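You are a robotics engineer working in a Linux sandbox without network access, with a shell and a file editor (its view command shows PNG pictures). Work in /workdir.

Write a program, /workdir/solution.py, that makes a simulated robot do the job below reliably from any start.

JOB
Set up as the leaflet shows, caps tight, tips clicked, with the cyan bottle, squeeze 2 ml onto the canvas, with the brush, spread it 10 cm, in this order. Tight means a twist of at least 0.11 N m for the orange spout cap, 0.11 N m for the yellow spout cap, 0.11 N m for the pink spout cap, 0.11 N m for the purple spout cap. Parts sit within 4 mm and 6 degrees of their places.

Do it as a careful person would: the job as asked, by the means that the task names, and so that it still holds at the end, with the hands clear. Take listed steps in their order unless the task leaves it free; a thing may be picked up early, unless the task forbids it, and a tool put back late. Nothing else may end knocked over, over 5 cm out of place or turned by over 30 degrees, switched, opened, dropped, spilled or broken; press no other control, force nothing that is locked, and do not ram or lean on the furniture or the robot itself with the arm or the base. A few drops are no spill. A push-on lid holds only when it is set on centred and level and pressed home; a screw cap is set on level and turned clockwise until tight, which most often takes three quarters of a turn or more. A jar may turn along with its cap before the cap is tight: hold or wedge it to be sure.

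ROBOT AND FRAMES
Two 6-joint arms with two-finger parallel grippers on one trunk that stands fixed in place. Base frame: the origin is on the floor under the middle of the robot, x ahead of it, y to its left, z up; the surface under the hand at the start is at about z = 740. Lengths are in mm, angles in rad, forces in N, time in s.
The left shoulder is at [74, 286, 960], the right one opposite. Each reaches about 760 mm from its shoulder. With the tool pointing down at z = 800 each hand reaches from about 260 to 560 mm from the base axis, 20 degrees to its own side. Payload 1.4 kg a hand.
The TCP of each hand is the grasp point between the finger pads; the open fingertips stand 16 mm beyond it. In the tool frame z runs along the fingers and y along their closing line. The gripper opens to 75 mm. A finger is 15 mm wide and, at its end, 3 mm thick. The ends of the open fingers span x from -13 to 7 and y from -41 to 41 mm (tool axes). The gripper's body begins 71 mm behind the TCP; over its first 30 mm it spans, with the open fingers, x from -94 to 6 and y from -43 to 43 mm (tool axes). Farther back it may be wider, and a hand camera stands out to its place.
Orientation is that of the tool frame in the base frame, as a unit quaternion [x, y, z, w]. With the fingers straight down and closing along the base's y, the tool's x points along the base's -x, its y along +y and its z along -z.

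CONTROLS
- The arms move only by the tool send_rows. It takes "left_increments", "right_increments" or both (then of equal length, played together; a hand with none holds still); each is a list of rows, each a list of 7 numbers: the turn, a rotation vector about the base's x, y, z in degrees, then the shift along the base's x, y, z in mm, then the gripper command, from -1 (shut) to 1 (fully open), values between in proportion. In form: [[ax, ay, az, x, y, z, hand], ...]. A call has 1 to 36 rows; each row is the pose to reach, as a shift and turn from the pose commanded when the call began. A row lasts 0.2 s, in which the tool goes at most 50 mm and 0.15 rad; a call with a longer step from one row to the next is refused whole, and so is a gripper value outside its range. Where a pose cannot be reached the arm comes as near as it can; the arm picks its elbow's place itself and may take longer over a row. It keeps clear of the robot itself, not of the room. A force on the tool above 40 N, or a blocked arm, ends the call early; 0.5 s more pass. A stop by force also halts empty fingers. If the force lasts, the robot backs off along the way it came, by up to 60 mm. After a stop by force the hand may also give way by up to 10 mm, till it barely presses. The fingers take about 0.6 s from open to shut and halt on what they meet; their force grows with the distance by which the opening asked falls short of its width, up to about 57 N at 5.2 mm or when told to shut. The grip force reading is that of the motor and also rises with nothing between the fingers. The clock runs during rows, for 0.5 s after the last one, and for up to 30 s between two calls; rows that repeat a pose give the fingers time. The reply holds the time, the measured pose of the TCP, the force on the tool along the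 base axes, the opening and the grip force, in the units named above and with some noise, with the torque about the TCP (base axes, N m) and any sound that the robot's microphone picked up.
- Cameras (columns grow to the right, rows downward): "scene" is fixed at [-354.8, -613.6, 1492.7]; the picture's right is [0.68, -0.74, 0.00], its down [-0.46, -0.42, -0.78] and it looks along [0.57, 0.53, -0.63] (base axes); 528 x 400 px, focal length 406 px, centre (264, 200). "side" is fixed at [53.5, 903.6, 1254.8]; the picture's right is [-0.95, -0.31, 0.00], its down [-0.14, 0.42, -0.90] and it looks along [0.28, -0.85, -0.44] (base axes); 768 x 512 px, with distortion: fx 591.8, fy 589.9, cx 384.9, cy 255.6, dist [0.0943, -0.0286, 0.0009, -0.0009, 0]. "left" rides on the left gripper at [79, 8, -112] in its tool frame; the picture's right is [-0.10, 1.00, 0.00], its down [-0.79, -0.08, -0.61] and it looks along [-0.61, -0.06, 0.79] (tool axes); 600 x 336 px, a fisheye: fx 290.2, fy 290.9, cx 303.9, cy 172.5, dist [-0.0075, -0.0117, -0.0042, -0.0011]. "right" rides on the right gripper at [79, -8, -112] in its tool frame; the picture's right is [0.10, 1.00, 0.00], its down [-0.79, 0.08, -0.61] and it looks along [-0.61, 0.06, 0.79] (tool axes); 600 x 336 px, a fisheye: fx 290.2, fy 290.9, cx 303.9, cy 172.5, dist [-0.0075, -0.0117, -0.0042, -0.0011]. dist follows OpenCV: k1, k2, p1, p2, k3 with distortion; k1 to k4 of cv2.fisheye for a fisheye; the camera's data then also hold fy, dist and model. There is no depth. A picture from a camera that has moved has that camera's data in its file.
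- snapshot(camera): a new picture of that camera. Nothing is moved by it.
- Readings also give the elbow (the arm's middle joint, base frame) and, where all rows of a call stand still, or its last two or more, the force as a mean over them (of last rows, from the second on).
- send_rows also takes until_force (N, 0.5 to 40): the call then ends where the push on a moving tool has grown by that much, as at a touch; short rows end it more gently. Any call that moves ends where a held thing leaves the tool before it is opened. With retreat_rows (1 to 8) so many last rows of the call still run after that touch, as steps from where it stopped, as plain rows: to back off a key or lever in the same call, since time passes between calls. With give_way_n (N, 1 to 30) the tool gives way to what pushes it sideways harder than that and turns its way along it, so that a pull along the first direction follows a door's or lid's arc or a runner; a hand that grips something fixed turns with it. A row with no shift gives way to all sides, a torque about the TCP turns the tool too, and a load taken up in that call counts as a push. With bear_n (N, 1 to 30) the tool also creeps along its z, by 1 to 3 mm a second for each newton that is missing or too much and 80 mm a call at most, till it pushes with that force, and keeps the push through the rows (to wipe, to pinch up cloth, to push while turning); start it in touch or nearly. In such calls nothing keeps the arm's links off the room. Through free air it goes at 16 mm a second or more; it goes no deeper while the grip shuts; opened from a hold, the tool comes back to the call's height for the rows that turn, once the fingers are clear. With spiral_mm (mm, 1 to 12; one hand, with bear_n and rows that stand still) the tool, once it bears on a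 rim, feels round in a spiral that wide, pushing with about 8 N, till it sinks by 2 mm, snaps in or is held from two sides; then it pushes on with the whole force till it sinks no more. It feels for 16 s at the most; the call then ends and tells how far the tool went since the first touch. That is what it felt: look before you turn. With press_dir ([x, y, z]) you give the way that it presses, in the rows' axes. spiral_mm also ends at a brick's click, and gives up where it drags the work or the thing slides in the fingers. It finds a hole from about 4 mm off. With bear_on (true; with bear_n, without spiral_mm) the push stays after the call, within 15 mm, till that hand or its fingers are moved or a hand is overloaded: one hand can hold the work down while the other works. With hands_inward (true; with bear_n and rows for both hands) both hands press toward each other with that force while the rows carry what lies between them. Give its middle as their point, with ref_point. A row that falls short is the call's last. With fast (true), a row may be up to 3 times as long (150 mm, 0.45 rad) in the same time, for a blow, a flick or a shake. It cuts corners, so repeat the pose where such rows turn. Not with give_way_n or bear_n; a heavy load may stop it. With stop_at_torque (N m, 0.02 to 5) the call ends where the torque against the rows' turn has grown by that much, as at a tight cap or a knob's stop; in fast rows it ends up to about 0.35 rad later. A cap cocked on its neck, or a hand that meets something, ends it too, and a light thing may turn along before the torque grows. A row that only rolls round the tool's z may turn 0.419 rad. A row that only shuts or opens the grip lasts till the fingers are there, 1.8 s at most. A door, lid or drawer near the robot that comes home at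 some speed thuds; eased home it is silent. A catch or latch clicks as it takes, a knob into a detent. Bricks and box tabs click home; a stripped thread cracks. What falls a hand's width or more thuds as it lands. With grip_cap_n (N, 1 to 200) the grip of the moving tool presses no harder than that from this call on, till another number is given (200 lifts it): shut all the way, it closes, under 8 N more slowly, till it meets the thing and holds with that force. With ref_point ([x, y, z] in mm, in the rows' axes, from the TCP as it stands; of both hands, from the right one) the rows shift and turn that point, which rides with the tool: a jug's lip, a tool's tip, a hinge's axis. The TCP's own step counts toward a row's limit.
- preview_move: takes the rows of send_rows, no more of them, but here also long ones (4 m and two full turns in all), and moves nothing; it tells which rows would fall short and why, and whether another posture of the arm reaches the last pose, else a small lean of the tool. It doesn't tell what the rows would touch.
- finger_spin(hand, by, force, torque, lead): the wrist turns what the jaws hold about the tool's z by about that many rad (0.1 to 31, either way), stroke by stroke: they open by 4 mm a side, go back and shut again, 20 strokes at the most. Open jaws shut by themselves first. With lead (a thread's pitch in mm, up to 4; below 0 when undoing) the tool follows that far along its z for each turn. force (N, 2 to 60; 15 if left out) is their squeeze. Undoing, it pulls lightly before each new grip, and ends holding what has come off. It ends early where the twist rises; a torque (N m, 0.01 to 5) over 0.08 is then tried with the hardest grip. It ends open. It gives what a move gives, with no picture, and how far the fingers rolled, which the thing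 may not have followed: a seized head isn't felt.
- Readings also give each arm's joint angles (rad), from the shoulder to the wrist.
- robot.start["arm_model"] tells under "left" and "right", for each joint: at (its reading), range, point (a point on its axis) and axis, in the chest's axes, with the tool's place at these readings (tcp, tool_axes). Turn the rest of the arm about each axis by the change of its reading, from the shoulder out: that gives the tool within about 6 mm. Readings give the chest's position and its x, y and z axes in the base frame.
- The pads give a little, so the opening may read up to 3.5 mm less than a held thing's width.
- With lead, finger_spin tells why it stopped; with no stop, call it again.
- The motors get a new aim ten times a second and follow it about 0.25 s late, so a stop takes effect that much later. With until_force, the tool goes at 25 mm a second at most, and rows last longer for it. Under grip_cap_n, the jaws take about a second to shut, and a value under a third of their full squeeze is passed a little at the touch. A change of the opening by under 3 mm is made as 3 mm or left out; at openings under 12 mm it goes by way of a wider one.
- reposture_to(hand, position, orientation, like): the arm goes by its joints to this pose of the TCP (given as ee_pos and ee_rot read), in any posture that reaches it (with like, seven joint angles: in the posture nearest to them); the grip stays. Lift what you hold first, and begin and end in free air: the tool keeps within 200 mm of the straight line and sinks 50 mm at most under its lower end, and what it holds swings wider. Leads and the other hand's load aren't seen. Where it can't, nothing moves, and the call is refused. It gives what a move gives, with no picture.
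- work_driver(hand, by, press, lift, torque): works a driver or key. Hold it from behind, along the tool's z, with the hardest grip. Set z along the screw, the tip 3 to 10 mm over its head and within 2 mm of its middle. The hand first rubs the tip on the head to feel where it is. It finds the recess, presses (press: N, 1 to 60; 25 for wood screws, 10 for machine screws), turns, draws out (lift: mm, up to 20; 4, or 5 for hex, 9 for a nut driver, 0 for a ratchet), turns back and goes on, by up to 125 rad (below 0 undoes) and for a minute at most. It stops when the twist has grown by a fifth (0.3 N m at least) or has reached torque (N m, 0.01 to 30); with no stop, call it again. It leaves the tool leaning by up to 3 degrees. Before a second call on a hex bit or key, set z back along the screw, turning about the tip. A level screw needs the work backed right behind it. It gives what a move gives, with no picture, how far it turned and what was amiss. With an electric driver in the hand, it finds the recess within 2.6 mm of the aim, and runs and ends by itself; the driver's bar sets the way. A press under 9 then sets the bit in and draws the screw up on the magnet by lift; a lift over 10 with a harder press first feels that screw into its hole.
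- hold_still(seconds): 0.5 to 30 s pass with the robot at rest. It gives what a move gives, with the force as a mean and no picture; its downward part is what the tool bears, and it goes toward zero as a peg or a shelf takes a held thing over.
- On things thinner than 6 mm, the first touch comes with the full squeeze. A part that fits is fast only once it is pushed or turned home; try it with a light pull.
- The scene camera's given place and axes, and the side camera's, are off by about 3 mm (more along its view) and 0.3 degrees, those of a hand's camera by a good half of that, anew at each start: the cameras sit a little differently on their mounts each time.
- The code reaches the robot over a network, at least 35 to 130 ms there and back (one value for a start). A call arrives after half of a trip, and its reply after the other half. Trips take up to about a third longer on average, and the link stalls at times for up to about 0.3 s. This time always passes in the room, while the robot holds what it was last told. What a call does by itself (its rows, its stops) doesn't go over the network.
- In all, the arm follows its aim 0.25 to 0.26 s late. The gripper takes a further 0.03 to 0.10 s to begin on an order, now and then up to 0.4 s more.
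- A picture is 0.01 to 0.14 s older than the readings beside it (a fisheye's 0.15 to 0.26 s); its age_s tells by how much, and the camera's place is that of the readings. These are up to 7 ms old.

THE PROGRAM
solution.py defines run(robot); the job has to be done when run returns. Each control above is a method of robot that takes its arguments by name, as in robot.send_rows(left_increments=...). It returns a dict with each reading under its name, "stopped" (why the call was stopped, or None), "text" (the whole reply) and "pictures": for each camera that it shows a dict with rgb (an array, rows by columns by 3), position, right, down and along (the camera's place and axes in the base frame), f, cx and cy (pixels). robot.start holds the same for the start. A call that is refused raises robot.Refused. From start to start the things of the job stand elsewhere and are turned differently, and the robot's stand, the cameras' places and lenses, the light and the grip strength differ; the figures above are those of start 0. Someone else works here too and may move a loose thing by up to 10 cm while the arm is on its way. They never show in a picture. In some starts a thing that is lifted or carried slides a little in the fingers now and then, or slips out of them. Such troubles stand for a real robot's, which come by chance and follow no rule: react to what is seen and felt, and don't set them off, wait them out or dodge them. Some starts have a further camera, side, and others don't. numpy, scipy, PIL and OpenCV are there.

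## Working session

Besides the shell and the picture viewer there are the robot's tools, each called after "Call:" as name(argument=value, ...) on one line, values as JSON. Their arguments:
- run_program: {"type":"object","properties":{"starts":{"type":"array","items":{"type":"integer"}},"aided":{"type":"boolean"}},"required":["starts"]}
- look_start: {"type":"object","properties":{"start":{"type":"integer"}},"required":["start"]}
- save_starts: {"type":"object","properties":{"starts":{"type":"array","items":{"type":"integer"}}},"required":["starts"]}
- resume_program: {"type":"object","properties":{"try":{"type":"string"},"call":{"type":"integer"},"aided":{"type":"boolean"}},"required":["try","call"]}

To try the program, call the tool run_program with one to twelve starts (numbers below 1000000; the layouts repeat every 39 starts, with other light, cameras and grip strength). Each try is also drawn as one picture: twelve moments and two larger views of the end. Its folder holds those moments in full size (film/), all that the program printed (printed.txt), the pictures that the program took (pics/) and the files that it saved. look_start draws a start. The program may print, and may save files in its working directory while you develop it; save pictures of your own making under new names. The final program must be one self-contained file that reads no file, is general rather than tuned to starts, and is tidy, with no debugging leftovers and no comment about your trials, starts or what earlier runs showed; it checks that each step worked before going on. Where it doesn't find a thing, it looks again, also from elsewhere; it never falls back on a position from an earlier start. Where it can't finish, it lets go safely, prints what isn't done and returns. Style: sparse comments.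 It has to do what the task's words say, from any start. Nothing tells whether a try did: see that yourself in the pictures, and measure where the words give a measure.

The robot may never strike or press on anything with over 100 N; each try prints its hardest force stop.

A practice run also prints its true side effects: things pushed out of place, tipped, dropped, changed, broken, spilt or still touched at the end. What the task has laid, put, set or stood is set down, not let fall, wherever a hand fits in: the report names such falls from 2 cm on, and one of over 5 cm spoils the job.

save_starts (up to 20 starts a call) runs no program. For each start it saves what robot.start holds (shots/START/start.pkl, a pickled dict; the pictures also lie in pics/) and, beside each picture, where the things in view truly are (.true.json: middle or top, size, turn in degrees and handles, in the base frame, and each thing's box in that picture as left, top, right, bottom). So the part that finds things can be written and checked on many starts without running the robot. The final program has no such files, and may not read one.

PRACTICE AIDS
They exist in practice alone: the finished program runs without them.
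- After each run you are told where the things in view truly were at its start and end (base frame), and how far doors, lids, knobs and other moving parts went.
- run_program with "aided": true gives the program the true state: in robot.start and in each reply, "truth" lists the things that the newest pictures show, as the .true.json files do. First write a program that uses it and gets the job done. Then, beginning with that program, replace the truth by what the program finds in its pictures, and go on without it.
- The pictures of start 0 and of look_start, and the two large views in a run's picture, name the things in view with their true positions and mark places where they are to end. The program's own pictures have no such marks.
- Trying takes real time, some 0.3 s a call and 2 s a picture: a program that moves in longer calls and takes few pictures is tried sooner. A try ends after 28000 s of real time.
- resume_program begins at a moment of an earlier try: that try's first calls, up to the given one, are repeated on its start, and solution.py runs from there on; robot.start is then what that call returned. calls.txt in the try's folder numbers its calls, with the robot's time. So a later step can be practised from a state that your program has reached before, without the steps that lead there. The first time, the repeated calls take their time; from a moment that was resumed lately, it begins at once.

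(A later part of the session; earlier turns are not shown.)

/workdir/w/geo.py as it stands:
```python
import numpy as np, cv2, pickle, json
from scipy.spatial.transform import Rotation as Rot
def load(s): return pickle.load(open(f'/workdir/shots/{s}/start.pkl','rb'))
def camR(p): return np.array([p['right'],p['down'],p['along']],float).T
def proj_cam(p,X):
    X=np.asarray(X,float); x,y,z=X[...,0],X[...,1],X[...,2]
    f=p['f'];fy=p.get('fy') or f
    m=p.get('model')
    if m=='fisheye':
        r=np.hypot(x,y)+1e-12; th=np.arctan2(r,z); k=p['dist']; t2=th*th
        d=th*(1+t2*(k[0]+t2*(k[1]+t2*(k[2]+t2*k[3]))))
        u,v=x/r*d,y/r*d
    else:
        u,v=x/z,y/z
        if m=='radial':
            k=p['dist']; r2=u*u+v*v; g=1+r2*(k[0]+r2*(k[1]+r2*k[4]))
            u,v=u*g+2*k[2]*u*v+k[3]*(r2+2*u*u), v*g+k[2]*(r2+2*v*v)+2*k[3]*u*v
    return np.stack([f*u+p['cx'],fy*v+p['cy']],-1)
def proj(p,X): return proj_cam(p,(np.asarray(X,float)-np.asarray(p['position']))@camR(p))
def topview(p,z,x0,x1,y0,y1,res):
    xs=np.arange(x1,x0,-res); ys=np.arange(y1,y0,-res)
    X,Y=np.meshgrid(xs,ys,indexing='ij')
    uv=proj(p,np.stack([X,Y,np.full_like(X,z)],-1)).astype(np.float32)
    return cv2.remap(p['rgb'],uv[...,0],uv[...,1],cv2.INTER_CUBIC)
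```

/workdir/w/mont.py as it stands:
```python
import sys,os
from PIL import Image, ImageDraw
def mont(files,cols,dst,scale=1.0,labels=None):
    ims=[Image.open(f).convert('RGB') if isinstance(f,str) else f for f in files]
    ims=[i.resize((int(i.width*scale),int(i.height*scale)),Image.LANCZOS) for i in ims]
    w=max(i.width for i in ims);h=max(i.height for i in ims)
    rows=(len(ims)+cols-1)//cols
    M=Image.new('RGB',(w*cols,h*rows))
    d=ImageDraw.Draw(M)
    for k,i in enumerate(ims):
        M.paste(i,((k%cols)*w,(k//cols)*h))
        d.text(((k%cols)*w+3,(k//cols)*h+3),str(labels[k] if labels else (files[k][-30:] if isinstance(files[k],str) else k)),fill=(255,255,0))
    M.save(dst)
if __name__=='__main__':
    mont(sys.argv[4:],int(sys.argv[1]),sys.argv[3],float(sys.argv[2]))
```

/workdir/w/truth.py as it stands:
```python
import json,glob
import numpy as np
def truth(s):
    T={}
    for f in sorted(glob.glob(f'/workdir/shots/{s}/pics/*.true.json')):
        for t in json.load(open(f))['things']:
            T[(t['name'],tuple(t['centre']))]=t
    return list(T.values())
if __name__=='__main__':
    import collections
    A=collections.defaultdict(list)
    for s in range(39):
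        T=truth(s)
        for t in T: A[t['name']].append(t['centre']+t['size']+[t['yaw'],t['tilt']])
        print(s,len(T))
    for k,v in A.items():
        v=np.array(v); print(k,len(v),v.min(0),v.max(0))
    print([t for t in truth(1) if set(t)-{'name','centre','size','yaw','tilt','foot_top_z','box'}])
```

View /workdir/w/a.png

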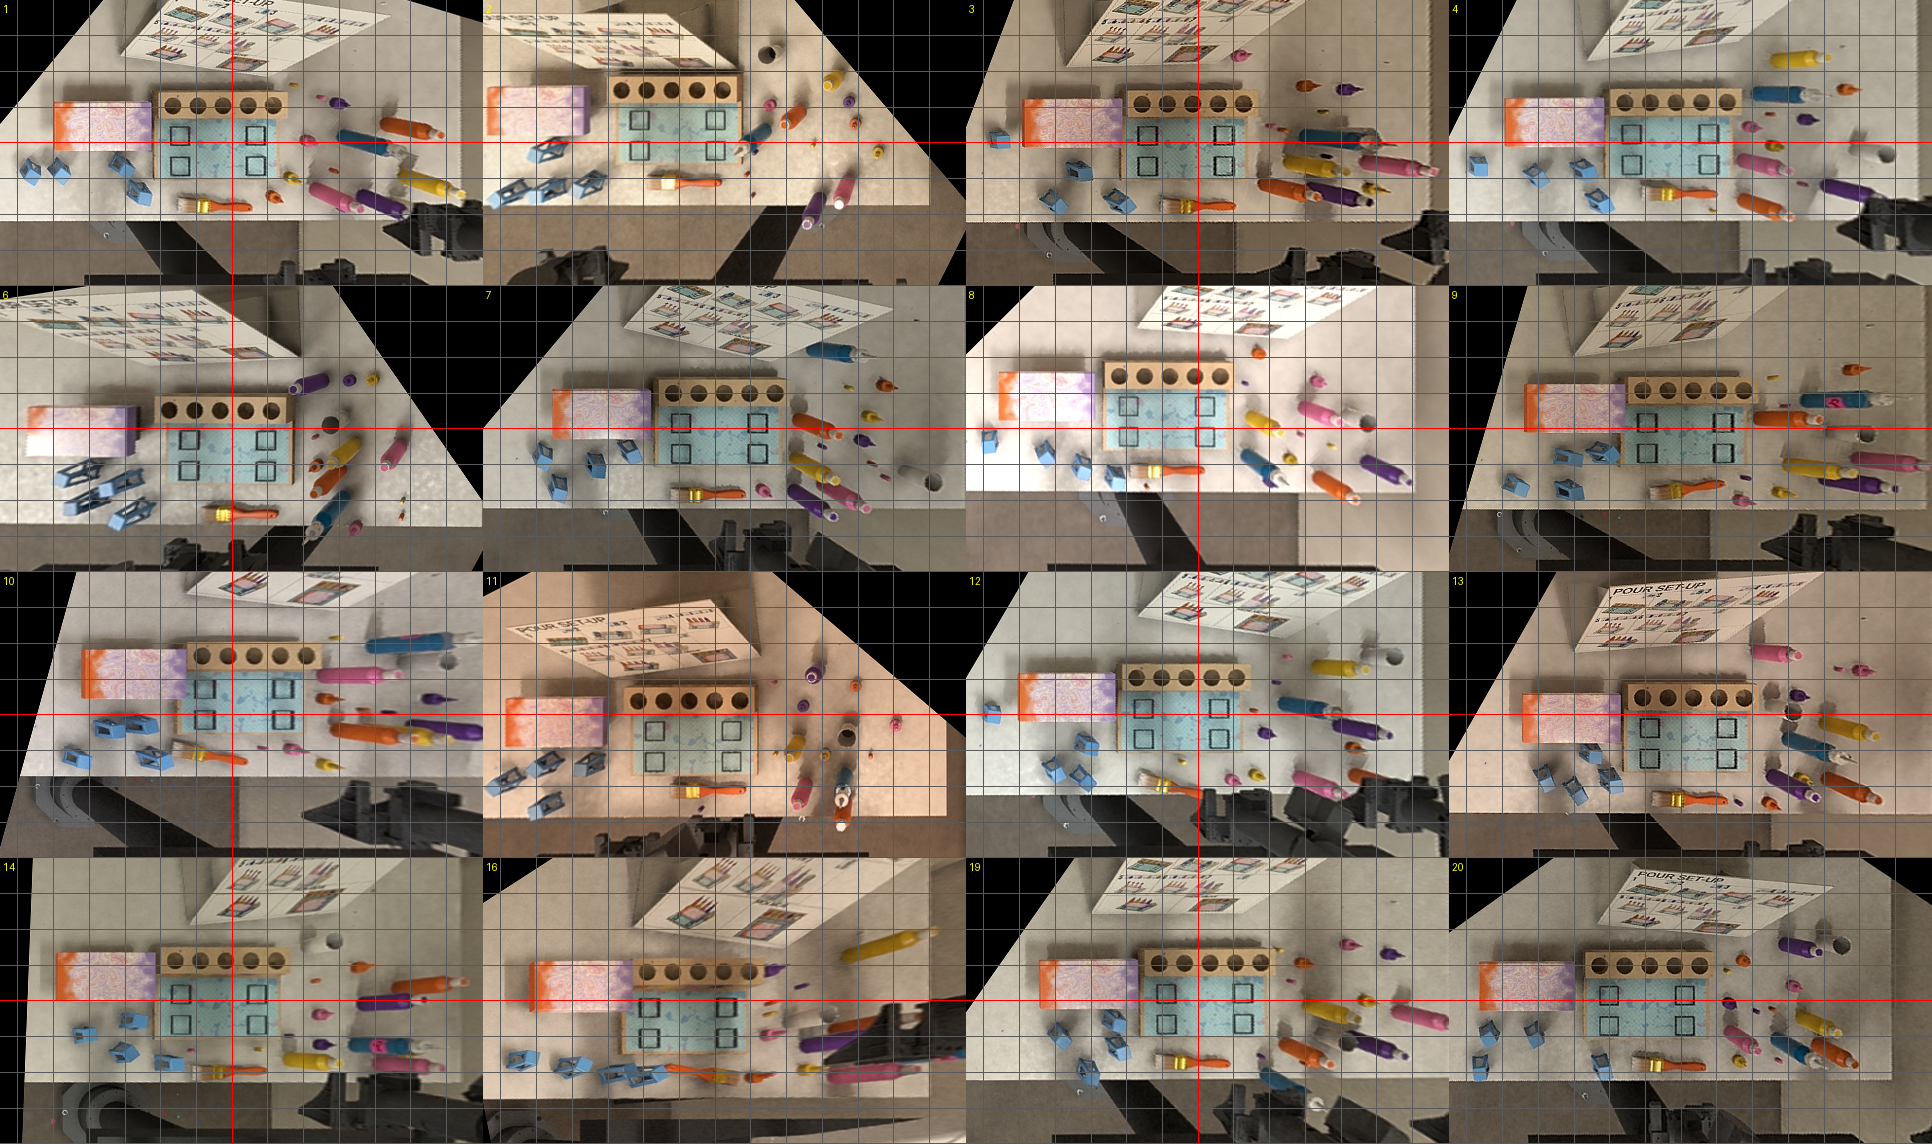

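```bash
cd /workdir; cat > w/kin.py <<'E'
import numpy as np
from scipy.spatial.transform import Rotation as Rot
E
python3 - <<'E'
import sys; sys.path.insert(0,'w')
from geo import *
np.set_printoptions(precision=2,suppress=True,linewidth=160)
J=[0,1,3,4,5,6]
def fk(m,q):
    R=np.eye(3);t=np.zeros(3)
    pts=[]
    for k,j in enumerate(J):
        a=np.array(m['axis'][j]);a/=np.linalg.norm(a);p=np.array(m['point'][j])
        pts.append((R@p+t,R@a))
        r=Rot.from_rotvec(a*(q[k]-m['at'][j])).as_matrix()
        t=t+R@(p-r@p);R=R@r
    return R@np.array(m['tool_axes']).T,R@np.array(m['tcp'])+t,pts
for s in [0,1,18]:
    d=load(s)
    for h in ['left','right']:
        m=d['arm_model'][h]
        R,t,pts=fk(m,[0,0,np.pi/2,0,np.pi/2,0])
        print(s,h,t,R.round(3).tolist()); print(np.array([np.r_[a,b] for a,b in pts]) if s==0 else '')
        p=d['pictures'][h]; Rt=Rot.from_quat(d[h+'_ee_rot']).as_matrix()
        print('cam',Rt.T@(p['position']-np.array(d[h+'_ee_pos'])),(Rt.T@camR(p)).round(3).tolist())
E
cat > solution.py <<'E'
import numpy as np, pickle, time
def run(robot):
    print([a for a in dir(robot) if not a.startswith('_')])
    t=time.time()
    r=robot.send_rows(left_increments=[[0,0,0,10,0,10,1],[0,0,0,20,0,20,1]],right_increments=[[0,0,0,10,0,10,1],[0,0,0,20,0,20,1]])
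    print(time.time()-t,r['text'],list(r),list(r['pictures'])); t=time.time()
    r=robot.snapshot(camera='left')
    print(time.time()-t,r['text'],list(r),list(r['pictures'])); t=time.time()
    r=robot.hold_still(seconds=2)
    print(time.time()-t,r['text'],list(r)); t=time.time()
    r=robot.preview_move(left_increments=[[0,0,0,300,0,0,1]])
    print(time.time()-t,r['text'],list(r)); t=time.time()
    r=robot.reposture_to(hand='left',position=[350,300,1000],orientation=[0,1,0,0])
    print(time.time()-t,r['text'],list(r)); t=time.time()
    r=robot.send_rows(left_increments=[[0,0,0,0,0,0,0]]*3)
    print(time.time()-t,r['text'],list(r)); t=time.time()
    r=robot.send_rows(left_increments=[[0,0,0,0,0,-5*i,-1] for i in range(1,37)])
    print(time.time()-t,r['text'],list(r)); t=time.time()
    import os; print(os.getcwd(), os.listdir('.'), os.cpu_count())
E
```

```text
0 left [565.35 299.88 279.98] [[-0.0, 0.0, 1.0], [-0.0, 1.0, -0.0], [-1.0, -0.0, -0.0]]
[[ 60.   300.   -40.9    0.     0.    -1.  ]
 [ 80.01 299.93   0.     0.     1.     0.  ]
 [ 80.02 299.96 264.05   0.     1.     0.  ]
 [325.02 300.   323.99   0.     1.     0.  ]
 [399.   300.   363.48  -0.     0.     1.  ]
 [434.32 299.95 323.91  -1.     0.     0.  ]]
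cam [  78.53    8.12 -111.65] [[-0.098, -0.787, -0.609], [0.995, -0.077, -0.06], [0.001, -0.612, 0.791]]
0 right [ 565.4  -300.    279.96] [[-0.0, 0.0, 1.0], [0.0, 1.0, -0.0], [-1.0, 0.0, -0.0]]
[[  60.   -300.    -40.9     0.      0.      1.  ]
 [  80.01 -300.01    0.      0.      1.      0.  ]
 [  79.99 -299.96  263.97    0.      1.      0.  ]
 [ 325.03 -299.95  324.04    0.      1.     -0.  ]
 [ 399.04 -299.98  363.47   -0.      0.     -1.  ]
 [ 434.33 -300.01  323.97    1.     -0.     -0.  ]]
cam [  78.37   -7.65 -113.62] [[0.095, -0.788, -0.608], [0.995, 0.076, 0.056], [0.002, -0.611, 0.792]]
1 left [565.3  299.99 279.97] [[-0.0, -0.0, 1.0], [-0.0, 1.0, 0.0], [-1.0, -0.0, -0.0]]

cam [  78.74    8.28 -111.83] [[-0.096, -0.787, -0.61], [0.995, -0.076, -0.06], [0.001, -0.613, 0.79]]
1 right [ 565.26 -299.99  279.94] [[-0.0, 0.0, 1.0], [-0.0, 1.0, -0.0], [-1.0, -0.0, -0.0]]

cam [  78.6    -7.49 -113.36] [[0.098, -0.786, -0.61], [0.995, 0.079, 0.059], [0.002, -0.613, 0.79]]
18 left [565.33 299.96 280.02] [[0.0, -0.0, 1.0], [-0.0, 1.0, 0.0], [-1.0, -0.0, 0.0]]

cam [  79.3     8.37 -112.07] [[-0.098, -0.786, -0.61], [0.995, -0.077, -0.061], [0.001, -0.613, 0.79]]
18 right [ 565.37 -299.95  280.01] [[-0.0, 0.0, 1.0], [-0.0, 1.0, -0.0], [-1.0, -0.0, -0.0]]

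cam [  79.14   -7.22 -114.26] [[0.097, -0.787, -0.609], [0.995, 0.077, 0.06], [-0.0, -0.612, 0.791]]
```

Call:
run_program(starts=[0])

```text
start 0: the program ran to its end; ended at 15 s after 7 calls; force stops 0; side effects: none; picture: runs/003_start0/film.png
truly, at the start (base frame, mm): stool riser middle [231.0, 431.0, 770.0], turned -58.0 degrees; stool riser middle [282.0, 268.0, 770.0], turned -108.0 degrees; stool riser middle [311.0, 349.0, 770.0], turned 72.0 degrees; stool riser middle [321.0, 455.0, 770.0], turned 154.0 degrees; canvas middle [460.0, 335.0, 799.0], turned -90.0 degrees; short orange bottle middle [313.0, -545.0, 795.0], turned -40.0 degrees; short yellow bottle middle [398.0, -519.0, 795.0], turned -51.0 degrees; short pink bottle middle [431.0, -245.0, 795.0], turned 34.0 degrees; short purple bottle middle [326.0, -455.0, 795.0], turned -96.0 degrees; small drip cup middle [424.0, -338.0, 770.0], turned 16.0 degrees; orange spout cap middle [219.0, -121.0, 760.0], turned 81.0 degrees; orange spout tip middle [492.0, -219.0, 749.0], turned 100.0 degrees; yellow spout cap middle [542.0, -370.0, 760.0], turned 168.0 degrees; yellow spout tip middle [536.0, -257.0, 749.0], turned 67.0 degrees; pink spout cap middle [241.0, -281.0, 760.0], turned 160.0 degrees; pink spout tip middle [220.0, -212.0, 749.0], turned -64.0 degrees
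truly, at the end (base frame, mm): stool riser middle [231.0, 431.0, 770.0], turned -58.0 degrees; stool riser middle [282.0, 268.0, 770.0], turned -108.0 degrees; stool riser middle [311.0, 349.0, 770.0], turned 72.0 degrees; stool riser middle [321.0, 455.0, 770.0], turned 154.0 degrees; canvas middle [460.0, 335.0, 799.0], turned -90.0 degrees; short orange bottle middle [313.0, -545.0, 795.0], turned -40.0 degrees; short yellow bottle middle [398.0, -519.0, 795.0], turned -51.0 degrees; short pink bottle middle [431.0, -245.0, 795.0], turned 34.0 degrees; short purple bottle middle [326.0, -455.0, 795.0], turned -96.0 degrees; small drip cup middle [424.0, -338.0, 770.0], turned 16.0 degrees; orange spout cap middle [219.0, -121.0, 760.0], turned 81.0 degrees; orange spout tip middle [492.0, -219.0, 749.0], turned 100.0 degrees; yellow spout cap middle [542.0, -370.0, 760.0], turned 168.0 degrees; yellow spout tip middle [536.0, -257.0, 749.0], turned 67.0 degrees; pink spout cap middle [241.0, -281.0, 760.0], turned 160.0 degrees; pink spout tip middle [220.0, -212.0, 749.0], turned -64.0 degrees
0.002, 1.0, 0.005, 0.0]
left_ft_force: [1.0, -0.2, 0.2]
left_mean force: [-0.15, -0.12, -0.52]
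left_wrist_torque: [0.04, -0.03, -0.02]
left_finger_gap: 38.2
left_grip_force: 0.2
left_joint angles: [0.0, 0.246, 0.0, 1.475, 1.422, 1.581, 0.002]
left_elbow: [143.9, 299.9, 1216.1]
right_ee_pos: [365.2, -307.1, 982.8]
right_ee_rot: [-0.003, 1.0, 0.003, 0.006]
right_ft_force: [-1.4, -0.5, -0.8]
right_mean force: [-1.31, 0.0, -0.54]
right_wrist_torque: [0.0, -0.03, -0.01]
right_finger_gap: 74.9
right_grip_force: 0.1
right_joint angles: [-0.023, 0.284, 0.0, 1.484, 1.36, 1.566, -0.028]
right_elbow: [154.1, -302.0, 1213.1]
left joints allow a turn about the tool's z of: [2.094, -2.094]
chest position: [-0.0, -0.1, 960.0]
chest axes: [[1.0, 0.0, 0.0], [0.0, 1.0, 0.0], [0.0, 0.0, 1.0]] ['stopped', 'text', 't', 'left_ee_pos', 'left_ee_rot', 'left_ft_force', 'left_mean force', 'left_wrist_torque', 'left_finger_gap', 'left_grip_force', 'left_joint angles', 'left_elbow', 'right_ee_pos', 'right_ee_rot', 'right_ft_force', 'right_mean force', 'right_wrist_torque', 'right_finger_gap', 'right_grip_force', 'right_joint angles', 'right_elbow', "left joints allow a turn about the tool's z of", 'chest position', 'chest axes', 'pictures']
5.850085496902466 t: 14.5
left_ee_pos: [350.6, 301.1, 822.5]
left_ee_rot: [-0.001, 1.0, 0.004, 0.003]
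left_ft_force: [-0.8, 0.1, 1.4]
left_wrist_torque: [0.01, 0.08, 0.04]
left_finger_gap: 0.0
left_grip_force: 43.9
left_joint angles: [0.0, 0.403, 0.0, 1.995, 0.738, 1.58, 0.002]
left_elbow: [183.9, 300.1, 1203.1]
right_ee_pos: [365.4, -307.1, 982.9]
right_ee_rot: [-0.003, 1.0, 0.003, 0.007]
right_ft_force: [-0.9, -0.7, -0.7]
right_wrist_torque: [0.02, -0.02, 0.04]
right_finger_gap: 74.9
right_grip_force: 0.0
right_joint angles: [-0.023, 0.286, 0.0, 1.484, 1.36, 1.566, -0.028]
right_elbow: [154.1, -302.0, 1213.1]
left joints allow a turn about the tool's z of: [2.094, -2.094]
chest position: [-0.0, -0.1, 960.0]
chest axes: [[1.0, 0.0, 0.0], [0.0, 1.0, 0.0], [0.0, 0.0, 1.0]] ['stopped', 'text', 't', 'left_ee_pos', 'left_ee_rot', 'left_ft_force', 'left_wrist_torque', 'left_finger_gap', 'left_grip_force', 'left_joint angles', 'left_elbow', 'right_ee_pos', 'right_ee_rot', 'right_ft_force', 'right_wrist_torque', 'right_finger_gap', 'right_grip_force', 'right_joint angles', 'right_elbow', "left joints allow a turn about the tool's z of", 'chest position', 'chest axes', 'pictures']
/workdir/runs/003_start0 ['.link', 'solution.py', 'printed.txt', 'pics'] 2
```

```bash
cd /workdir; ls -laR runs/003_start0 | head -40; grep -v -E '^(left|right)_|^chest' runs/003_start0/printed.txt | cut -c1-400; grep -E "^chest" runs/003_start0/printed.txt | rev | cut -c1-60 | rev | grep -v position;  cat runs/003_start0/calls.txt | cut -c1-300
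```

```text
runs/003_start0:
total 1072
drwxr-xr-x 4 agent agent    4096 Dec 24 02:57 .
drwxr-xr-x 3 agent agent    4096 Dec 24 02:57 ..
-rw-r--r-- 1 agent agent     133 Jan  1  1970 calls.txt
drwxr-xr-x 2 agent agent    4096 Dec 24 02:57 film
-rw-r--r-- 1 agent agent 1061086 Jan  1  1970 film.png
drwxr-xr-x 2 agent agent    4096 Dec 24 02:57 pics
-rw-r--r-- 1 agent agent    6514 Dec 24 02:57 printed.txt
-rw-r--r-- 1 agent agent    1129 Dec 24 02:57 solution.py

runs/003_start0/film:
total 2856
drwxr-xr-x 2 agent agent   4096 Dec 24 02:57 .
drwxr-xr-x 4 agent agent   4096 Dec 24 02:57 ..
-rw-r--r-- 1 agent agent 277887 Jan  1  1970 00_0s.png
-rw-r--r-- 1 agent agent 277887 Jan  1  1970 01_0s.png
-rw-r--r-- 1 agent agent 221545 Jan  1  1970 02_5s.png
-rw-r--r-- 1 agent agent 221545 Jan  1  1970 03_5s.png
-rw-r--r-- 1 agent agent 221545 Jan  1  1970 04_5s.png
-rw-r--r-- 1 agent agent 221545 Jan  1  1970 05_5s.png
-rw-r--r-- 1 agent agent 222114 Jan  1  1970 06_15s.png
-rw-r--r-- 1 agent agent 222114 Jan  1  1970 07_15s.png
-rw-r--r-- 1 agent agent 222114 Jan  1  1970 08_15s.png
-rw-r--r-- 1 agent agent 222114 Jan  1  1970 09_15s.png
-rw-r--r-- 1 agent agent 276760 Jan  1  1970 10_15s.png
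-rw-r--r-- 1 agent agent 276760 Jan  1  1970 11_15s.png

runs/003_start0/pics:
total 1796
drwxr-xr-x 2 agent agent   4096 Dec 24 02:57 .
drwxr-xr-x 4 agent agent   4096 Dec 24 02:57 ..
-rw-r--r-- 1 agent agent    272 Jan  1  1970 000_left.json
-rw-r--r-- 1 agent agent 300558 Jan  1  1970 000_left.png
-rw-r--r-- 1 agent agent    276 Jan  1  1970 000_right.json
-rw-r--r-- 1 agent agent 290610 Jan  1  1970 000_right.png
-rw-r--r-- 1 agent agent    198 Jan  1  1970 000_scene.json
-rw-r--r-- 1 agent agent 292934 Jan  1  1970 000_scene.png
-rw-r--r-- 1 agent agent    275 Jan  1  1970 000_side.json
-rw-r--r-- 1 agent agent 619608 Jan  1  1970 000_side.png
['Refused', 'start']
0.8380107879638672 t: 1.0
left joints allow a turn about the tool's z of: [2.967, -1.222]
right joints allow a turn about the tool's z of: [2.094, -2.094]
0.9651315212249756 taken ['stopped', 'text', 'taken', 'pictures'] ['left']
1.7932279109954834 t: 3.8
0.2176218032836914 left hand would fall short: row 1 (row 1: joint 4 at its end (1 is at the shoulder); short by 229.0 mm and 0.0 rad; no clear posture reaches the last pose from here) ['stopped', 'text', 'left hand would fall short', 'pictures']
1.096388816833496 t: 5.2
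1.2007644176483154 t: 6.7
left joints allow a turn about the tool's z of: [2.094, -2.094]
5.850085496902466 t: 14.5
left joints allow a turn about the tool's z of: [2.094, -2.094]
/workdir/runs/003_start0 ['.link', 'solution.py', 'printed.txt', 'pics'] 2
1 1.0 s send_rows
2 1.1 s snapshot
3 3.8 s hold_still
4 3.9 s preview_move
5 5.2 s reposture_to
6 6.7 s send_rows
7 14.5 s send_rowsbash: rev: command not found
bash: rev: command not found
```

```bash
cd /workdir; cat > w/lib0.py <<'E'
import numpy as np, cv2, pickle, time
from scipy.spatial.transform import Rotation as Rot
R0=np.array([[0,0,1.],[0,1,0],[-1,0,0]])
SIDE={'left':1,'right':-1}
def rx(a): c,s=np.cos(a),np.sin(a); return np.array([[1,0,0],[0,c,-s],[0,s,c]])
def ry(a): c,s=np.cos(a),np.sin(a); return np.array([[c,0,s],[0,1,0],[-s,0,c]])
def rz(a): c,s=np.cos(a),np.sin(a); return np.array([[c,-s,0],[s,c,0],[0,0,1]])
def canon(h,q):
    s=SIDE[h]; return np.array([-s*q[0],q[1],q[3],q[4],s*(q[5]-np.pi/2),-s*q[6]])
def fk(h,a):
    R=rz(a[0]); p=np.array([60,300.*SIDE[h],960])+R@[20,0,0]
    R=R@ry(a[1]); p=p+R@[0,0,264]
    R=R@ry(a[2]-np.pi/2); p=p+R@[245,0,60]
    R=R@ry(a[3]); p=p+R@[74,0,0]
    R=R@rz(a[4])@rx(a[5])@R0
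    return p+R@[44,0,166.3],R
L2=np.hypot(245,60); B2=np.arctan2(60,245)
def ik(h,p,R):
    w=p-R@[44,0,166.3]-[60,300*SIDE[h],960]
    yaw=np.arctan2(w[1],w[0]); M=rz(-yaw)@R@R0.T
    y5=np.arcsin(M[1,0]); pit=np.arctan2(-M[2,0],M[0,0]); r6=np.arctan2(-M[1,2],M[1,1])
    r=np.hypot(w[0],w[1])-20-74*np.cos(pit); z=w[2]+74*np.sin(pit)
    d=np.hypot(r,z); c=(d*d-264**2-L2**2)/(2*264*L2)
    if abs(c)>1: return None
    e=np.arccos(c); q2=np.arctan2(r,z)-np.arctan2(L2*np.sin(e),264+L2*np.cos(e)); q3=e+B2
    return np.array([yaw,q2,q3,pit+np.pi/2-q2-q3,y5,r6])
def ok(a): return a is not None and -1.5<a[1]<2 and 0.5<a[2]<3 and abs(a[3])<1.5 and abs(a[4])<1.5 and abs(a[5])<2.0
def ori(az,tilt): return rz(np.radians(az))@ry(np.radians(90-tilt))@R0
class Bot:
    def __init__(s,robot):
        s.r=robot; s.last=robot.start; s.log=[]; s.pics=[]
        s.cmd={h:s.read(h) for h in SIDE}; s.g={h:1. for h in SIDE}
    def read(s,h): return np.array(s.last[h+'_ee_pos']),Rot.from_quat(s.last[h+'_ee_rot']).as_matrix()
    def note(s,r,**k):
        s.last=r; s.log.append(dict({a:b for a,b in r.items() if a not in('pictures','text')},cmd=dict(s.cmd),**k)); return r
    def rep(s,h,p,R):
        r=s.r.reposture_to(hand=h,position=list(map(float,p)),orientation=Rot.from_matrix(R).as_quat().tolist())
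        s.cmd[h]=(np.array(p,float),R); return s.note(r)
    def rows(s,paths,**k):
        args={}
        for h,path in paths.items():
            p0,Ra=s.cmd[h]
            args[h+'_increments']=[list(map(float,np.r_[np.degrees(Rot.from_matrix(R@Ra.T).as_rotvec()),p-p0,g])) for p,R,g in path]
        r=s.r.send_rows(**args,**k)
        for h,path in paths.items(): s.cmd[h]=path[-1][:2]; s.g[h]=path[-1][2]
        s.note(r,kw=k)
        if r['stopped']:
            print('STOP',r['stopped'])
            for h in paths: s.cmd[h]=s.read(h)
        return r
    def line(s,goals,step=40,rstep=0.13,hold=0,g=None,**k):
        n=1
        for h,(p,R) in goals.items():
            p0,Ra=s.cmd[h]; n=max(n,int(np.ceil(np.linalg.norm(p-p0)/step)),int(np.ceil(Rot.from_matrix(R@Ra.T).magnitude()/rstep)))
        paths={}
        for h,(p,R) in goals.items():
            p0,Ra=s.cmd[h]; v=Rot.from_matrix(R@Ra.T).as_rotvec(); p=np.array(p,float)
            gg=s.g[h] if g is None else g
            paths[h]=[(p0+(p-p0)*t,Rot.from_rotvec(v*t).as_matrix()@Ra,gg) for t in [(i+1)/n for i in range(n)]+[1]*hold]
        return s.rows(paths,**k)
    def snap(s,c,**k):
        p=s.r.snapshot(camera=c)['pictures'][c]; s.pics.append(dict(p,cam=c,log=len(s.log)-1,**k)); return p
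    def save(s): pickle.dump(dict(log=s.log,pics=s.pics,start=s.r.start),open('data.pkl','wb'))
E
cat > w/exp1.py <<'E'
def run(robot):
    b=Bot(robot); rng=np.random.default_rng(1)
    t0=time.time()
    try:
        b.rep('left',[330,300,1000],ori(0,0)); b.rep('right',[330,-330,1000],ori(0,0))
        for h in SIDE:
            s=SIDE[h]; k=0
            while k<16:
                p=np.array([rng.uniform(260,520),s*rng.uniform(-60,260),rng.uniform(890 if s>0 else 950,1020)])
                tilt=rng.uniform(-25,35); az=np.degrees(np.arctan2(30-p[1],650-p[0]))+rng.uniform(-40,40)
                R=ori(az,tilt)
                if not ok(ik(h,p,R)) or p[0]<300 and tilt>10: continue
                b.line({h:(p,R)},hold=2,g=[1,1,-0.9,0][k%4]); b.snap(h); k+=1
            b.line({h:(np.array([330,330*s,1000.]),ori(0,0))},hold=2,g=1); b.snap(h)
        b.snap('scene'); b.snap('side')
        print('pictures in move', list(b.last['pictures']))
    finally:
        b.save(); print(time.time()-t0, t0)
E
cat w/lib0.py w/exp1.py > solution.py; python3 - <<'E'
import sys; sys.path.insert(0,'w')
from lib0 import *
from geo import load
for s in [0,5]:
  d=load(s)
  for h in SIDE:
    a=canon(h,d['arm_model'][h]['at']); p,R=fk(h,a); print(p-d['arm_model'][h]['tcp'], np.abs(R.T-d['arm_model'][h]['tool_axes']).max(), ik(h,p,R)-a)
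print(ori(0,0).round(2))
E
```

```text
[4.85176894e-03 4.51072775e-02 9.60043723e+02] 8.449652881314766e-05 [-1.11022302e-16 -3.33066907e-16  4.44089210e-16 -2.22044605e-16
 -6.93889390e-18  1.11022302e-16]
[ 3.61901778e-02 -9.71041158e-03  9.60037410e+02] 0.00011455784781704437 [ 1.14491749e-16  1.66533454e-16  6.66133815e-16 -8.88178420e-16
  1.73472348e-18  1.07552856e-16]
[-1.08210060e-02 -5.75781675e-02  9.60045782e+02] 0.00011344352265052482 [ 0.00000000e+00 -5.55111512e-17  4.44089210e-16 -2.22044605e-16
  7.80625564e-18  0.00000000e+00]
[6.73944803e-02 2.06156383e-02 9.60047083e+02] 0.00011971133211429417 [ 0.00000000e+00  0.00000000e+00 -2.22044605e-16  6.66133815e-16
 -6.07153217e-17  2.22044605e-16]
[[-1.  0.  0.]
 [ 0.  1.  0.]
 [-0.  0. -1.]]
```

Call:
run_program(starts=[0,1,2])

```text
start 0: the program ran to its end; ended at 92 s after 72 calls; force stops 0; side effects: none; picture: runs/004_start0/film.png
truly, at the start (base frame, mm): stool riser middle [231.0, 431.0, 770.0], turned -58.0 degrees; stool riser middle [282.0, 268.0, 770.0], turned -108.0 degrees; stool riser middle [311.0, 349.0, 770.0], turned 72.0 degrees; stool riser middle [321.0, 455.0, 770.0], turned 154.0 degrees; canvas middle [460.0, 335.0, 799.0], turned -90.0 degrees; short orange bottle middle [313.0, -545.0, 795.0], turned -40.0 degrees; short yellow bottle middle [398.0, -519.0, 795.0], turned -51.0 degrees; short pink bottle middle [431.0, -245.0, 795.0], turned 34.0 degrees; short purple bottle middle [326.0, -455.0, 795.0], turned -96.0 degrees; small drip cup middle [424.0, -338.0, 770.0], turned 16.0 degrees; orange spout cap middle [219.0, -121.0, 760.0], turned 81.0 degrees; orange spout tip middle [492.0, -219.0, 749.0], turned 100.0 degrees; yellow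 spout cap middle [542.0, -370.0, 760.0], turned 168.0 degrees; yellow spout tip middle [536.0, -257.0, 749.0], turned 67.0 degrees; pink spout cap middle [241.0, -281.0, 760.0], turned 160.0 degrees; pink spout tip middle [220.0, -212.0, 749.0], turned -64.0 degrees
truly, at the end (base frame, mm): stool riser middle [231.0, 431.0, 770.0], turned -58.0 degrees; stool riser middle [282.0, 268.0, 770.0], turned -108.0 degrees; stool riser middle [311.0, 349.0, 770.0], turned 72.0 degrees; stool riser middle [321.0, 455.0, 770.0], turned 154.0 degrees; canvas middle [460.0, 335.0, 799.0], turned -90.0 degrees; short orange bottle middle [313.0, -545.0, 795.0], turned -40.0 degrees; short yellow bottle middle [398.0, -519.0, 795.0], turned -51.0 degrees; short pink bottle middle [431.0, -245.0, 795.0], turned 34.0 degrees; short purple bottle middle [326.0, -455.0, 795.0], turned -96.0 degrees; small drip cup middle [424.0, -338.0, 770.0], turned 16.0 degrees; orange spout cap middle [219.0, -121.0, 760.0], turned 81.0 degrees; orange spout tip middle [492.0, -219.0, 749.0], turned 100.0 degrees; yellow spout cap middle [542.0, -370.0, 760.0], turned 168.0 degrees; yellow spout tip middle [536.0, -257.0, 749.0], turned 67.0 degrees; pink spout cap middle [241.0, -281.0, 760.0], turned 160.0 degrees; pink spout tip middle [220.0, -212.0, 749.0], turned -64.0 degrees
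pictures in move []
89.36565804481506 1798081175.7928479

start 1: the program ran to its end; ended at 90 s after 72 calls; force stops 0; side effects: none; picture: runs/004_start1/film.png
truly, at the start (base frame, mm): stool riser middle [427.0, 491.0, 770.0], turned -129.0 degrees; stool riser middle [424.0, 570.0, 770.0], turned 57.0 degrees; stool riser middle [367.0, 272.0, 770.0], turned 168.0 degrees; stool riser middle [440.0, 320.0, 770.0], turned 60.0 degrees; canvas middle [560.0, 385.0, 799.0], turned -90.0 degrees; short orange bottle middle [548.0, -437.0, 795.0], turned -68.0 degrees; short yellow bottle middle [400.0, -487.0, 795.0], turned -136.0 degrees; short pink bottle middle [364.0, -237.0, 795.0], turned -160.0 degrees; short purple bottle middle [344.0, -370.0, 795.0], turned -87.0 degrees; small drip cup middle [323.0, -457.0, 770.0], turned 76.0 degrees; orange spout cap middle [346.0, -111.0, 760.0], turned -173.0 degrees; orange spout tip middle [419.0, -281.0, 749.0], turned 124.0 degrees; yellow spout cap middle [399.0, -161.0, 760.0], turned 172.0 degrees; yellow spout tip middle [659.0, -169.0, 749.0], turned 133.0 degrees; pink spout cap middle [503.0, -207.0, 760.0], turned 29.0 degrees; pink spout tip middle [625.0, -245.0, 749.0], turned -27.0 degrees
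truly, at the end (base frame, mm): stool riser middle [427.0, 491.0, 770.0], turned -129.0 degrees; stool riser middle [424.0, 570.0, 770.0], turned 57.0 degrees; stool riser middle [367.0, 272.0, 770.0], turned 168.0 degrees; stool riser middle [440.0, 320.0, 770.0], turned 60.0 degrees; canvas middle [560.0, 385.0, 799.0], turned -90.0 degrees; short orange bottle middle [548.0, -437.0, 795.0], turned -68.0 degrees; short yellow bottle middle [400.0, -487.0, 795.0], turned -136.0 degrees; short pink bottle middle [364.0, -237.0, 795.0], turned -160.0 degrees; short purple bottle middle [344.0, -370.0, 795.0], turned -87.0 degrees; small drip cup middle [323.0, -457.0, 770.0], turned 76.0 degrees; orange spout cap middle [346.0, -111.0, 760.0], turned -173.0 degrees; orange spout tip middle [419.0, -281.0, 749.0], turned 124.0 degrees; yellow spout cap middle [399.0, -161.0, 760.0], turned 172.0 degrees; yellow spout tip middle [659.0, -169.0, 749.0], turned 133.0 degrees; pink spout cap middle [503.0, -207.0, 760.0], turned 29.0 degrees; pink spout tip middle [625.0, -245.0, 749.0], turned -27.0 degrees
pictures in move []
89.71837615966797 1798081175.9172747

start 2: the program ran to its end; ended at 85 s after 72 calls; force stops 0; side effects: none; picture: runs/004_start2/film.png
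truly, at the start (base frame, mm): stool riser middle [383.0, 445.0, 770.0], turned 1.0 degrees; stool riser middle [398.0, 336.0, 770.0], turned 157.0 degrees; stool riser middle [374.0, 550.0, 770.0], turned 41.0 degrees; stool riser middle [491.0, 447.0, 770.0], turned 158.0 degrees; canvas middle [610.0, 435.0, 799.0], turned -90.0 degrees; short orange bottle middle [589.0, -232.0, 795.0], turned -17.0 degrees; short yellow bottle middle [686.0, -338.0, 795.0], turned 10.0 degrees; short pink bottle middle [392.0, -367.0, 795.0], turned 79.0 degrees; short purple bottle middle [343.0, -288.0, 795.0], turned 52.0 degrees; small drip cup middle [756.0, -166.0, 770.0], turned -3.0 degrees; orange spout cap middle [558.0, -390.0, 760.0], turned -116.0 degrees; orange spout tip middle [417.0, -88.0, 749.0], turned -79.0 degrees; yellow spout cap middle [479.0, -453.0, 760.0], turned 70.0 degrees; yellow spout tip middle [498.0, -272.0, 749.0], turned 165.0 degrees; pink spout cap middle [609.0, -152.0, 760.0], turned 121.0 degrees; pink spout tip middle [358.0, -103.0, 749.0], turned 170.0 degrees
truly, at the end (base frame, mm): stool riser middle [383.0, 445.0, 770.0], turned 1.0 degrees; stool riser middle [398.0, 336.0, 770.0], turned 157.0 degrees; stool riser middle [374.0, 550.0, 770.0], turned 41.0 degrees; stool riser middle [491.0, 447.0, 770.0], turned 158.0 degrees; canvas middle [610.0, 435.0, 799.0], turned -90.0 degrees; short orange bottle middle [589.0, -232.0, 795.0], turned -17.0 degrees; short yellow bottle middle [686.0, -338.0, 795.0], turned 10.0 degrees; short pink bottle middle [392.0, -367.0, 795.0], turned 79.0 degrees; short purple bottle middle [343.0, -288.0, 795.0], turned 52.0 degrees; small drip cup middle [756.0, -166.0, 770.0], turned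 -3.0 degrees; orange spout cap middle [558.0, -390.0, 760.0], turned -116.0 degrees; orange spout tip middle [417.0, -88.0, 749.0], turned -79.0 degrees; yellow spout cap middle [479.0, -453.0, 760.0], turned 70.0 degrees; yellow spout tip middle [498.0, -272.0, 749.0], turned 165.0 degrees; pink spout cap middle [609.0, -152.0, 760.0], turned 121.0 degrees; pink spout tip middle [358.0, -103.0, 749.0], turned 170.0 degrees
pictures in move []
86.78566837310791 1798081179.7905455
```

```bash
cd /workdir; tail -n 5 runs/*_start[012]/printed.txt | cut -c1-200 | tail -20; ls runs/*
```

```text
==> runs/003_start0/printed.txt <==
right_elbow: [154.1, -302.0, 1213.1]
left joints allow a turn about the tool's z of: [2.094, -2.094]
chest position: [-0.0, -0.1, 960.0]
chest axes: [[1.0, 0.0, 0.0], [0.0, 1.0, 0.0], [0.0, 0.0, 1.0]] ['stopped', 'text', 't', 'left_ee_pos', 'left_ee_rot', 'left_ft_force', 'left_wrist_torque', 'left_finger_gap', 'left_grip_force', 'left
/workdir/runs/003_start0 ['.link', 'solution.py', 'printed.txt', 'pics'] 2

==> runs/004_start0/printed.txt <==
pictures in move []
89.36565804481506 1798081175.7928479

==> runs/004_start1/printed.txt <==
pictures in move []
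89.71837615966797 1798081175.9172747

==> runs/004_start2/printed.txt <==
pictures in move []
86.78566837310791 1798081179.7905455
runs/003_start0:
calls.txt
film
film.png
pics
printed.txt
solution.py

runs/004_start0:
calls.txt
data.pkl
film
film.png
pics
printed.txt
solution.py

runs/004_start1:
calls.txt
data.pkl
film
film.png
pics
printed.txt
solution.py

runs/004_start2:
calls.txt
data.pkl
film
film.png
pics
printed.txt
solution.py
```

```bash
cd /workdir; python3 - <<'E'
import sys; sys.path.insert(0,'w')
from lib0 import *
from mont import mont
from PIL import Image
np.set_printoptions(precision=1,suppress=True,linewidth=160)
D=pickle.load(open('runs/004_start1/data.pkl','rb'))
idx=[0,1,2,3,5,6,8,10,13,19,22,27]
mont([Image.fromarray(D['pics'][i]['rgb']) for i in idx],3,'w/a.png',1,labels=idx)
for p in D['pics'][:17]:
    L=D['log'][p['log']]; h=p['cam']; pc,Rc=L['cmd'][h]
    prev=ik(h,*D['log'][p['log']-1]['cmd'][h])
    a=canon(h,L[h+'_joint angles']); ac=ik(h,pc,Rc)
    print(np.array(L[h+'_ee_pos'])-pc,(a-ac)*1000,np.sign(ac-prev).astype(int),np.array(L[h+'_ft_force']),L[h+'_finger_gap'])
E
```

```text
[-0.8 -0.2  2. ] [-1.4 -6.1 -0.9  5.6  0.8 -2.2] [-1 -1  1 -1 -1  1] [ 1.7  0.3 -1.2] 74.9
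[-0.6 -0.1  0.1] [ 2.1 -7.2  8.4 -6.9 -3.4  1.9] [-1  1 -1  1  1  1] [-1.4  0.7 -0.6] 74.9
[-1.7  1.6  1.1] [ 4.5 -9.2  8.9  0.5 -5.6  2.7] [-1  1 -1 -1  1 -1] [-1.3  0.4 -1.1] 3.6
[0.4 0.9 2.4] [ 2.8 -8.3  4.6 -5.  -1.8  7.5] [-1  1 -1  1  1 -1] [-1.9  1.9 -1.5] 37.7
[ 2.3 -0.7 -0.9] [ 0.5  6.7 -7.8 -2.3  8.3 -6.5] [-1 -1 -1  1 -1  1] [ 1.2 -0.2  0. ] 74.6
[0.2 0.5 0.8] [-0.8 -5.3  6.1 -6.8  5.2 -1.4] [ 1 -1  1 -1 -1  1] [-0.9 -0.6 -0.5] 74.6
[0.4 0.8 0.7] [  4.6  -9.8  10.9 -11.9  -1.4   6.7] [-1  1 -1  1  1 -1] [-0.9  1.5 -0.4] 3.6
[ 0.4 -1.9 -2. ] [-5.3  9.7 -4.8 -0.2  3.7 -8.6] [ 1 -1  1  1 -1  1] [-0.9  1.  -0.1] 37.4
[-0.2 -0.6  0.7] [-2.3  6.2 -7.7  7.5  0.4 -3.1] [ 1 -1  1 -1  1  1] [ 1.4 -0.4  0.1] 74.4
[-1.3  0.3  1.1] [ -0.5 -10.1  12.   -5.1  -0.9   4.1] [-1  1 -1  1  1 -1] [-0.5  1.3 -0.4] 74.4
[-0.7  0.5 -1.9] [-3.9  5.6 -1.6  5.1  8.3 -3.8] [-1 -1  1 -1 -1  1] [ 1.6 -0.2 -0.2] 4.8
[0.2 1.6 1.9] [-0.2 -6.2  3.   3.1  7.6  1. ] [-1  1 -1  1  1 -1] [-1.5  2.6 -0.6] 37.7
[ 4.8  0.8 -1.5] [ 6.6 10.5 -6.1 -6.9  8.4  0.5] [ 1 -1  1 -1 -1  1] [ 1.2 -1.3  0.8] 74.6
[-0.1  0.9  0.7] [ 0.1 -4.8  5.3 -4.1  7.2 -5.2] [ 1  1 -1  1 -1  1] [-1.1  0.4 -0.4] 74.6
[0.1 0.1 2.3] [-2.4 -5.1 -3.   5.8  5.1 -1.5] [-1 -1  1  1 -1 -1] [1.  0.1 1.2] 4.3
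[-0.1 -1.1  2.6] [ -3.4   6.9 -24.7  20.9   4.8  -5.1] [ 1  1 -1 -1 -1  1] [-1.2  0.3  0. ] 37.4
[ 2.6 -0.3 -2.6] [  0.7   5.6   1.7 -10.   -4.8   0.7] [ 1 -1  1  1  1 -1] [-0.2  0.6 -0.7] 74.9
```

View /workdir/w/a.png

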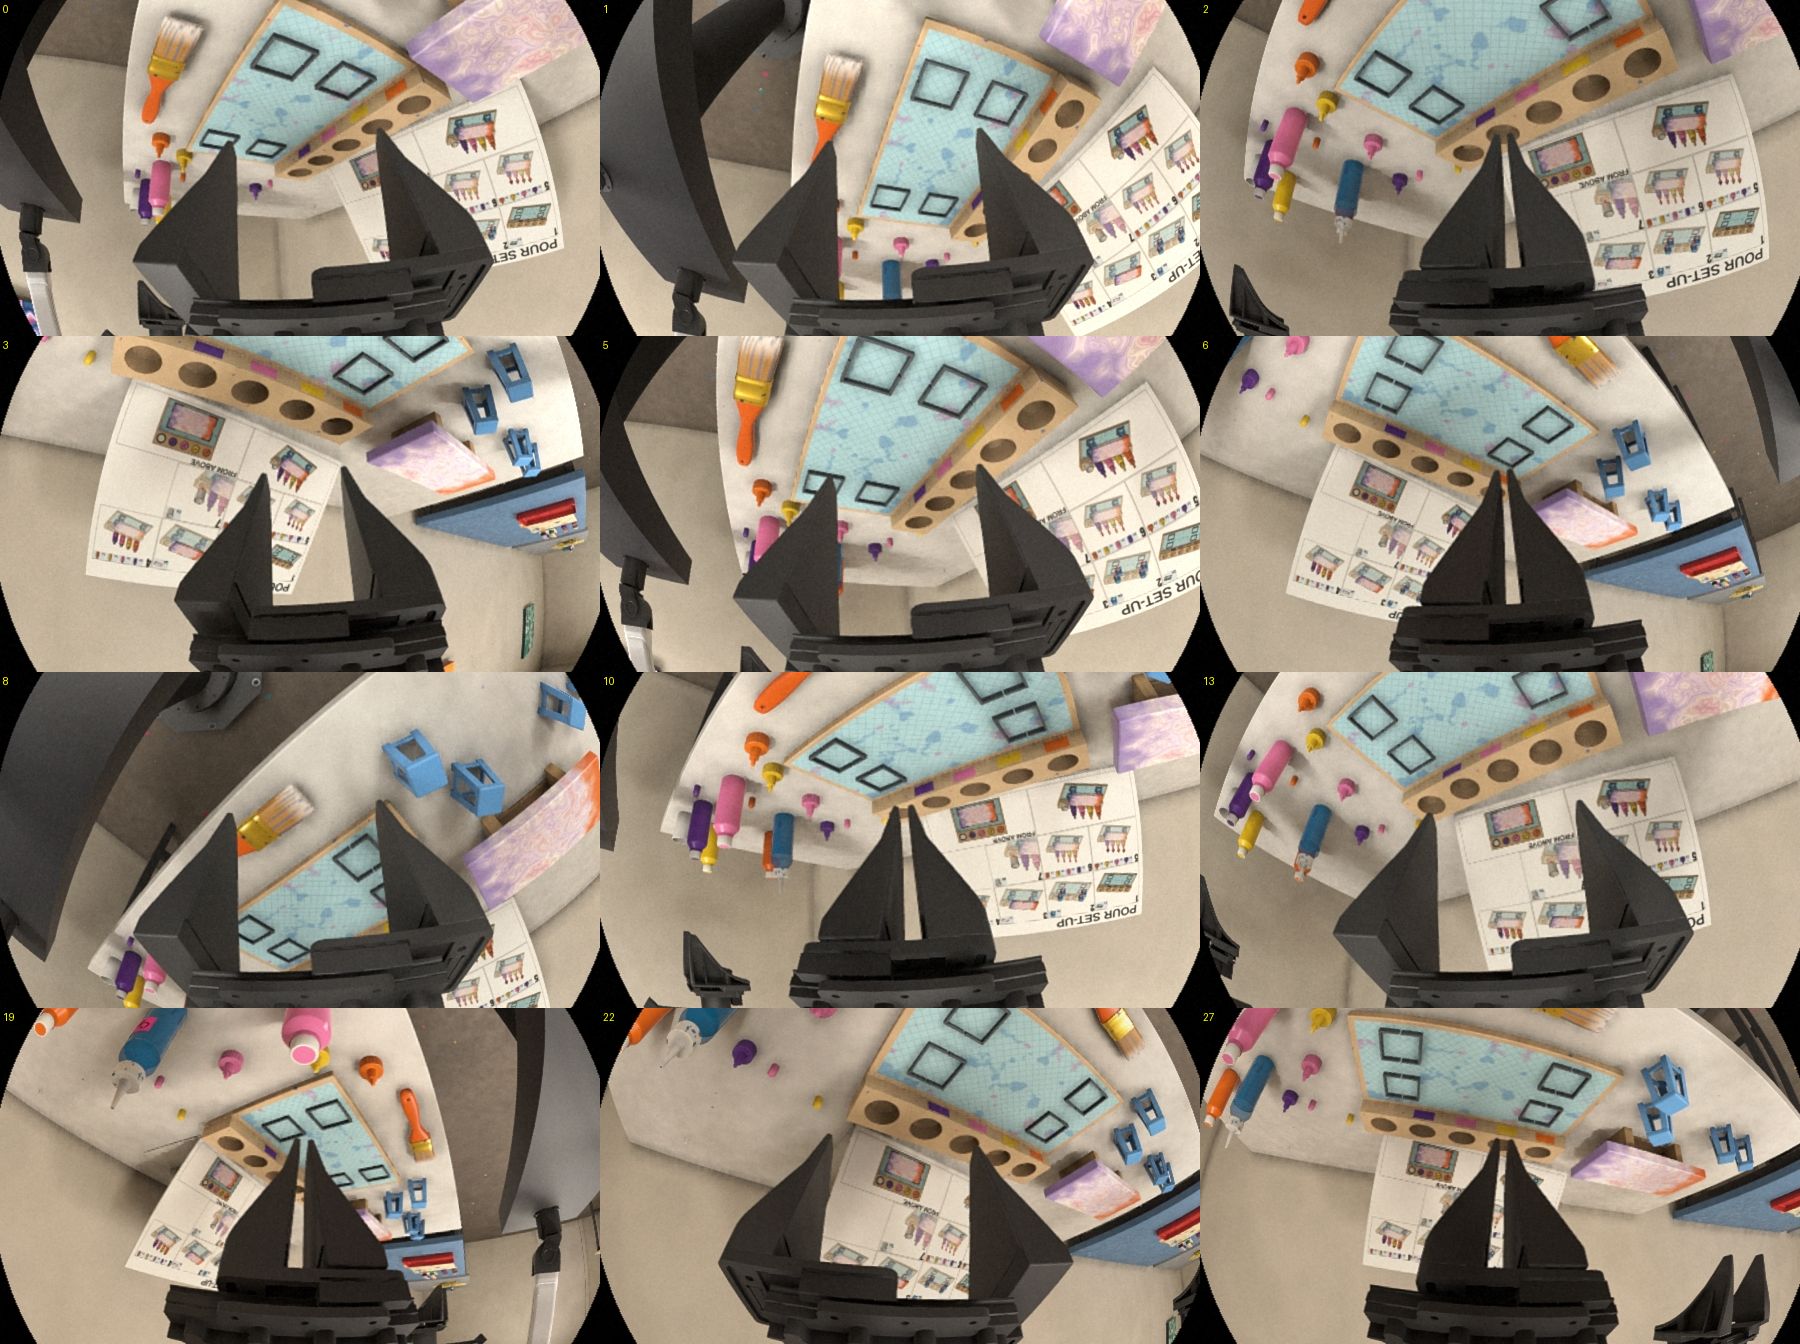

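```bash
cd /workdir; python3 - <<'E'
import sys; sys.path.insert(0,'w')
from geo import *
from truth import truth
from PIL import Image, ImageDraw
from mont import mont
out=[]
for z in (748,775):
    acc=[]
    for s in range(39):
        d=load(s); c=[t['centre'] for t in truth(s) if t['name']=='canvas'][0]
        for cam in ('scene','side'):
            p=d['pictures'][cam]
            if p['along'][2]<-0.62:
                v=topview(p,z,c[0]-220,c[0]+110,c[1]-550,c[1]-110,0.5).astype(float)
                acc.append(v/np.median(v[-60:,:60].reshape(-1,3),0)*170)
    im=Image.fromarray(np.clip(np.median(acc,0),0,255).astype(np.uint8)); dr=ImageDraw.Draw(im)
    for x in range(-200,110,20): dr.line([0,(110-x)*2,8,(110-x)*2],fill=(255,0,0)); dr.text((10,(110-x)*2-5),str(x),fill=(255,0,0))
    for y in range(-540,-110,20): dr.line([(-110-y)*2,0,(-110-y)*2,8],fill=(255,0,0)); dr.text(((-110-y)*2-10,10),str(y),fill=(255,0,0))
    out.append(im)
mont(out,2,'w/a.png')
print(len(acc))
E
```

```text
38
```

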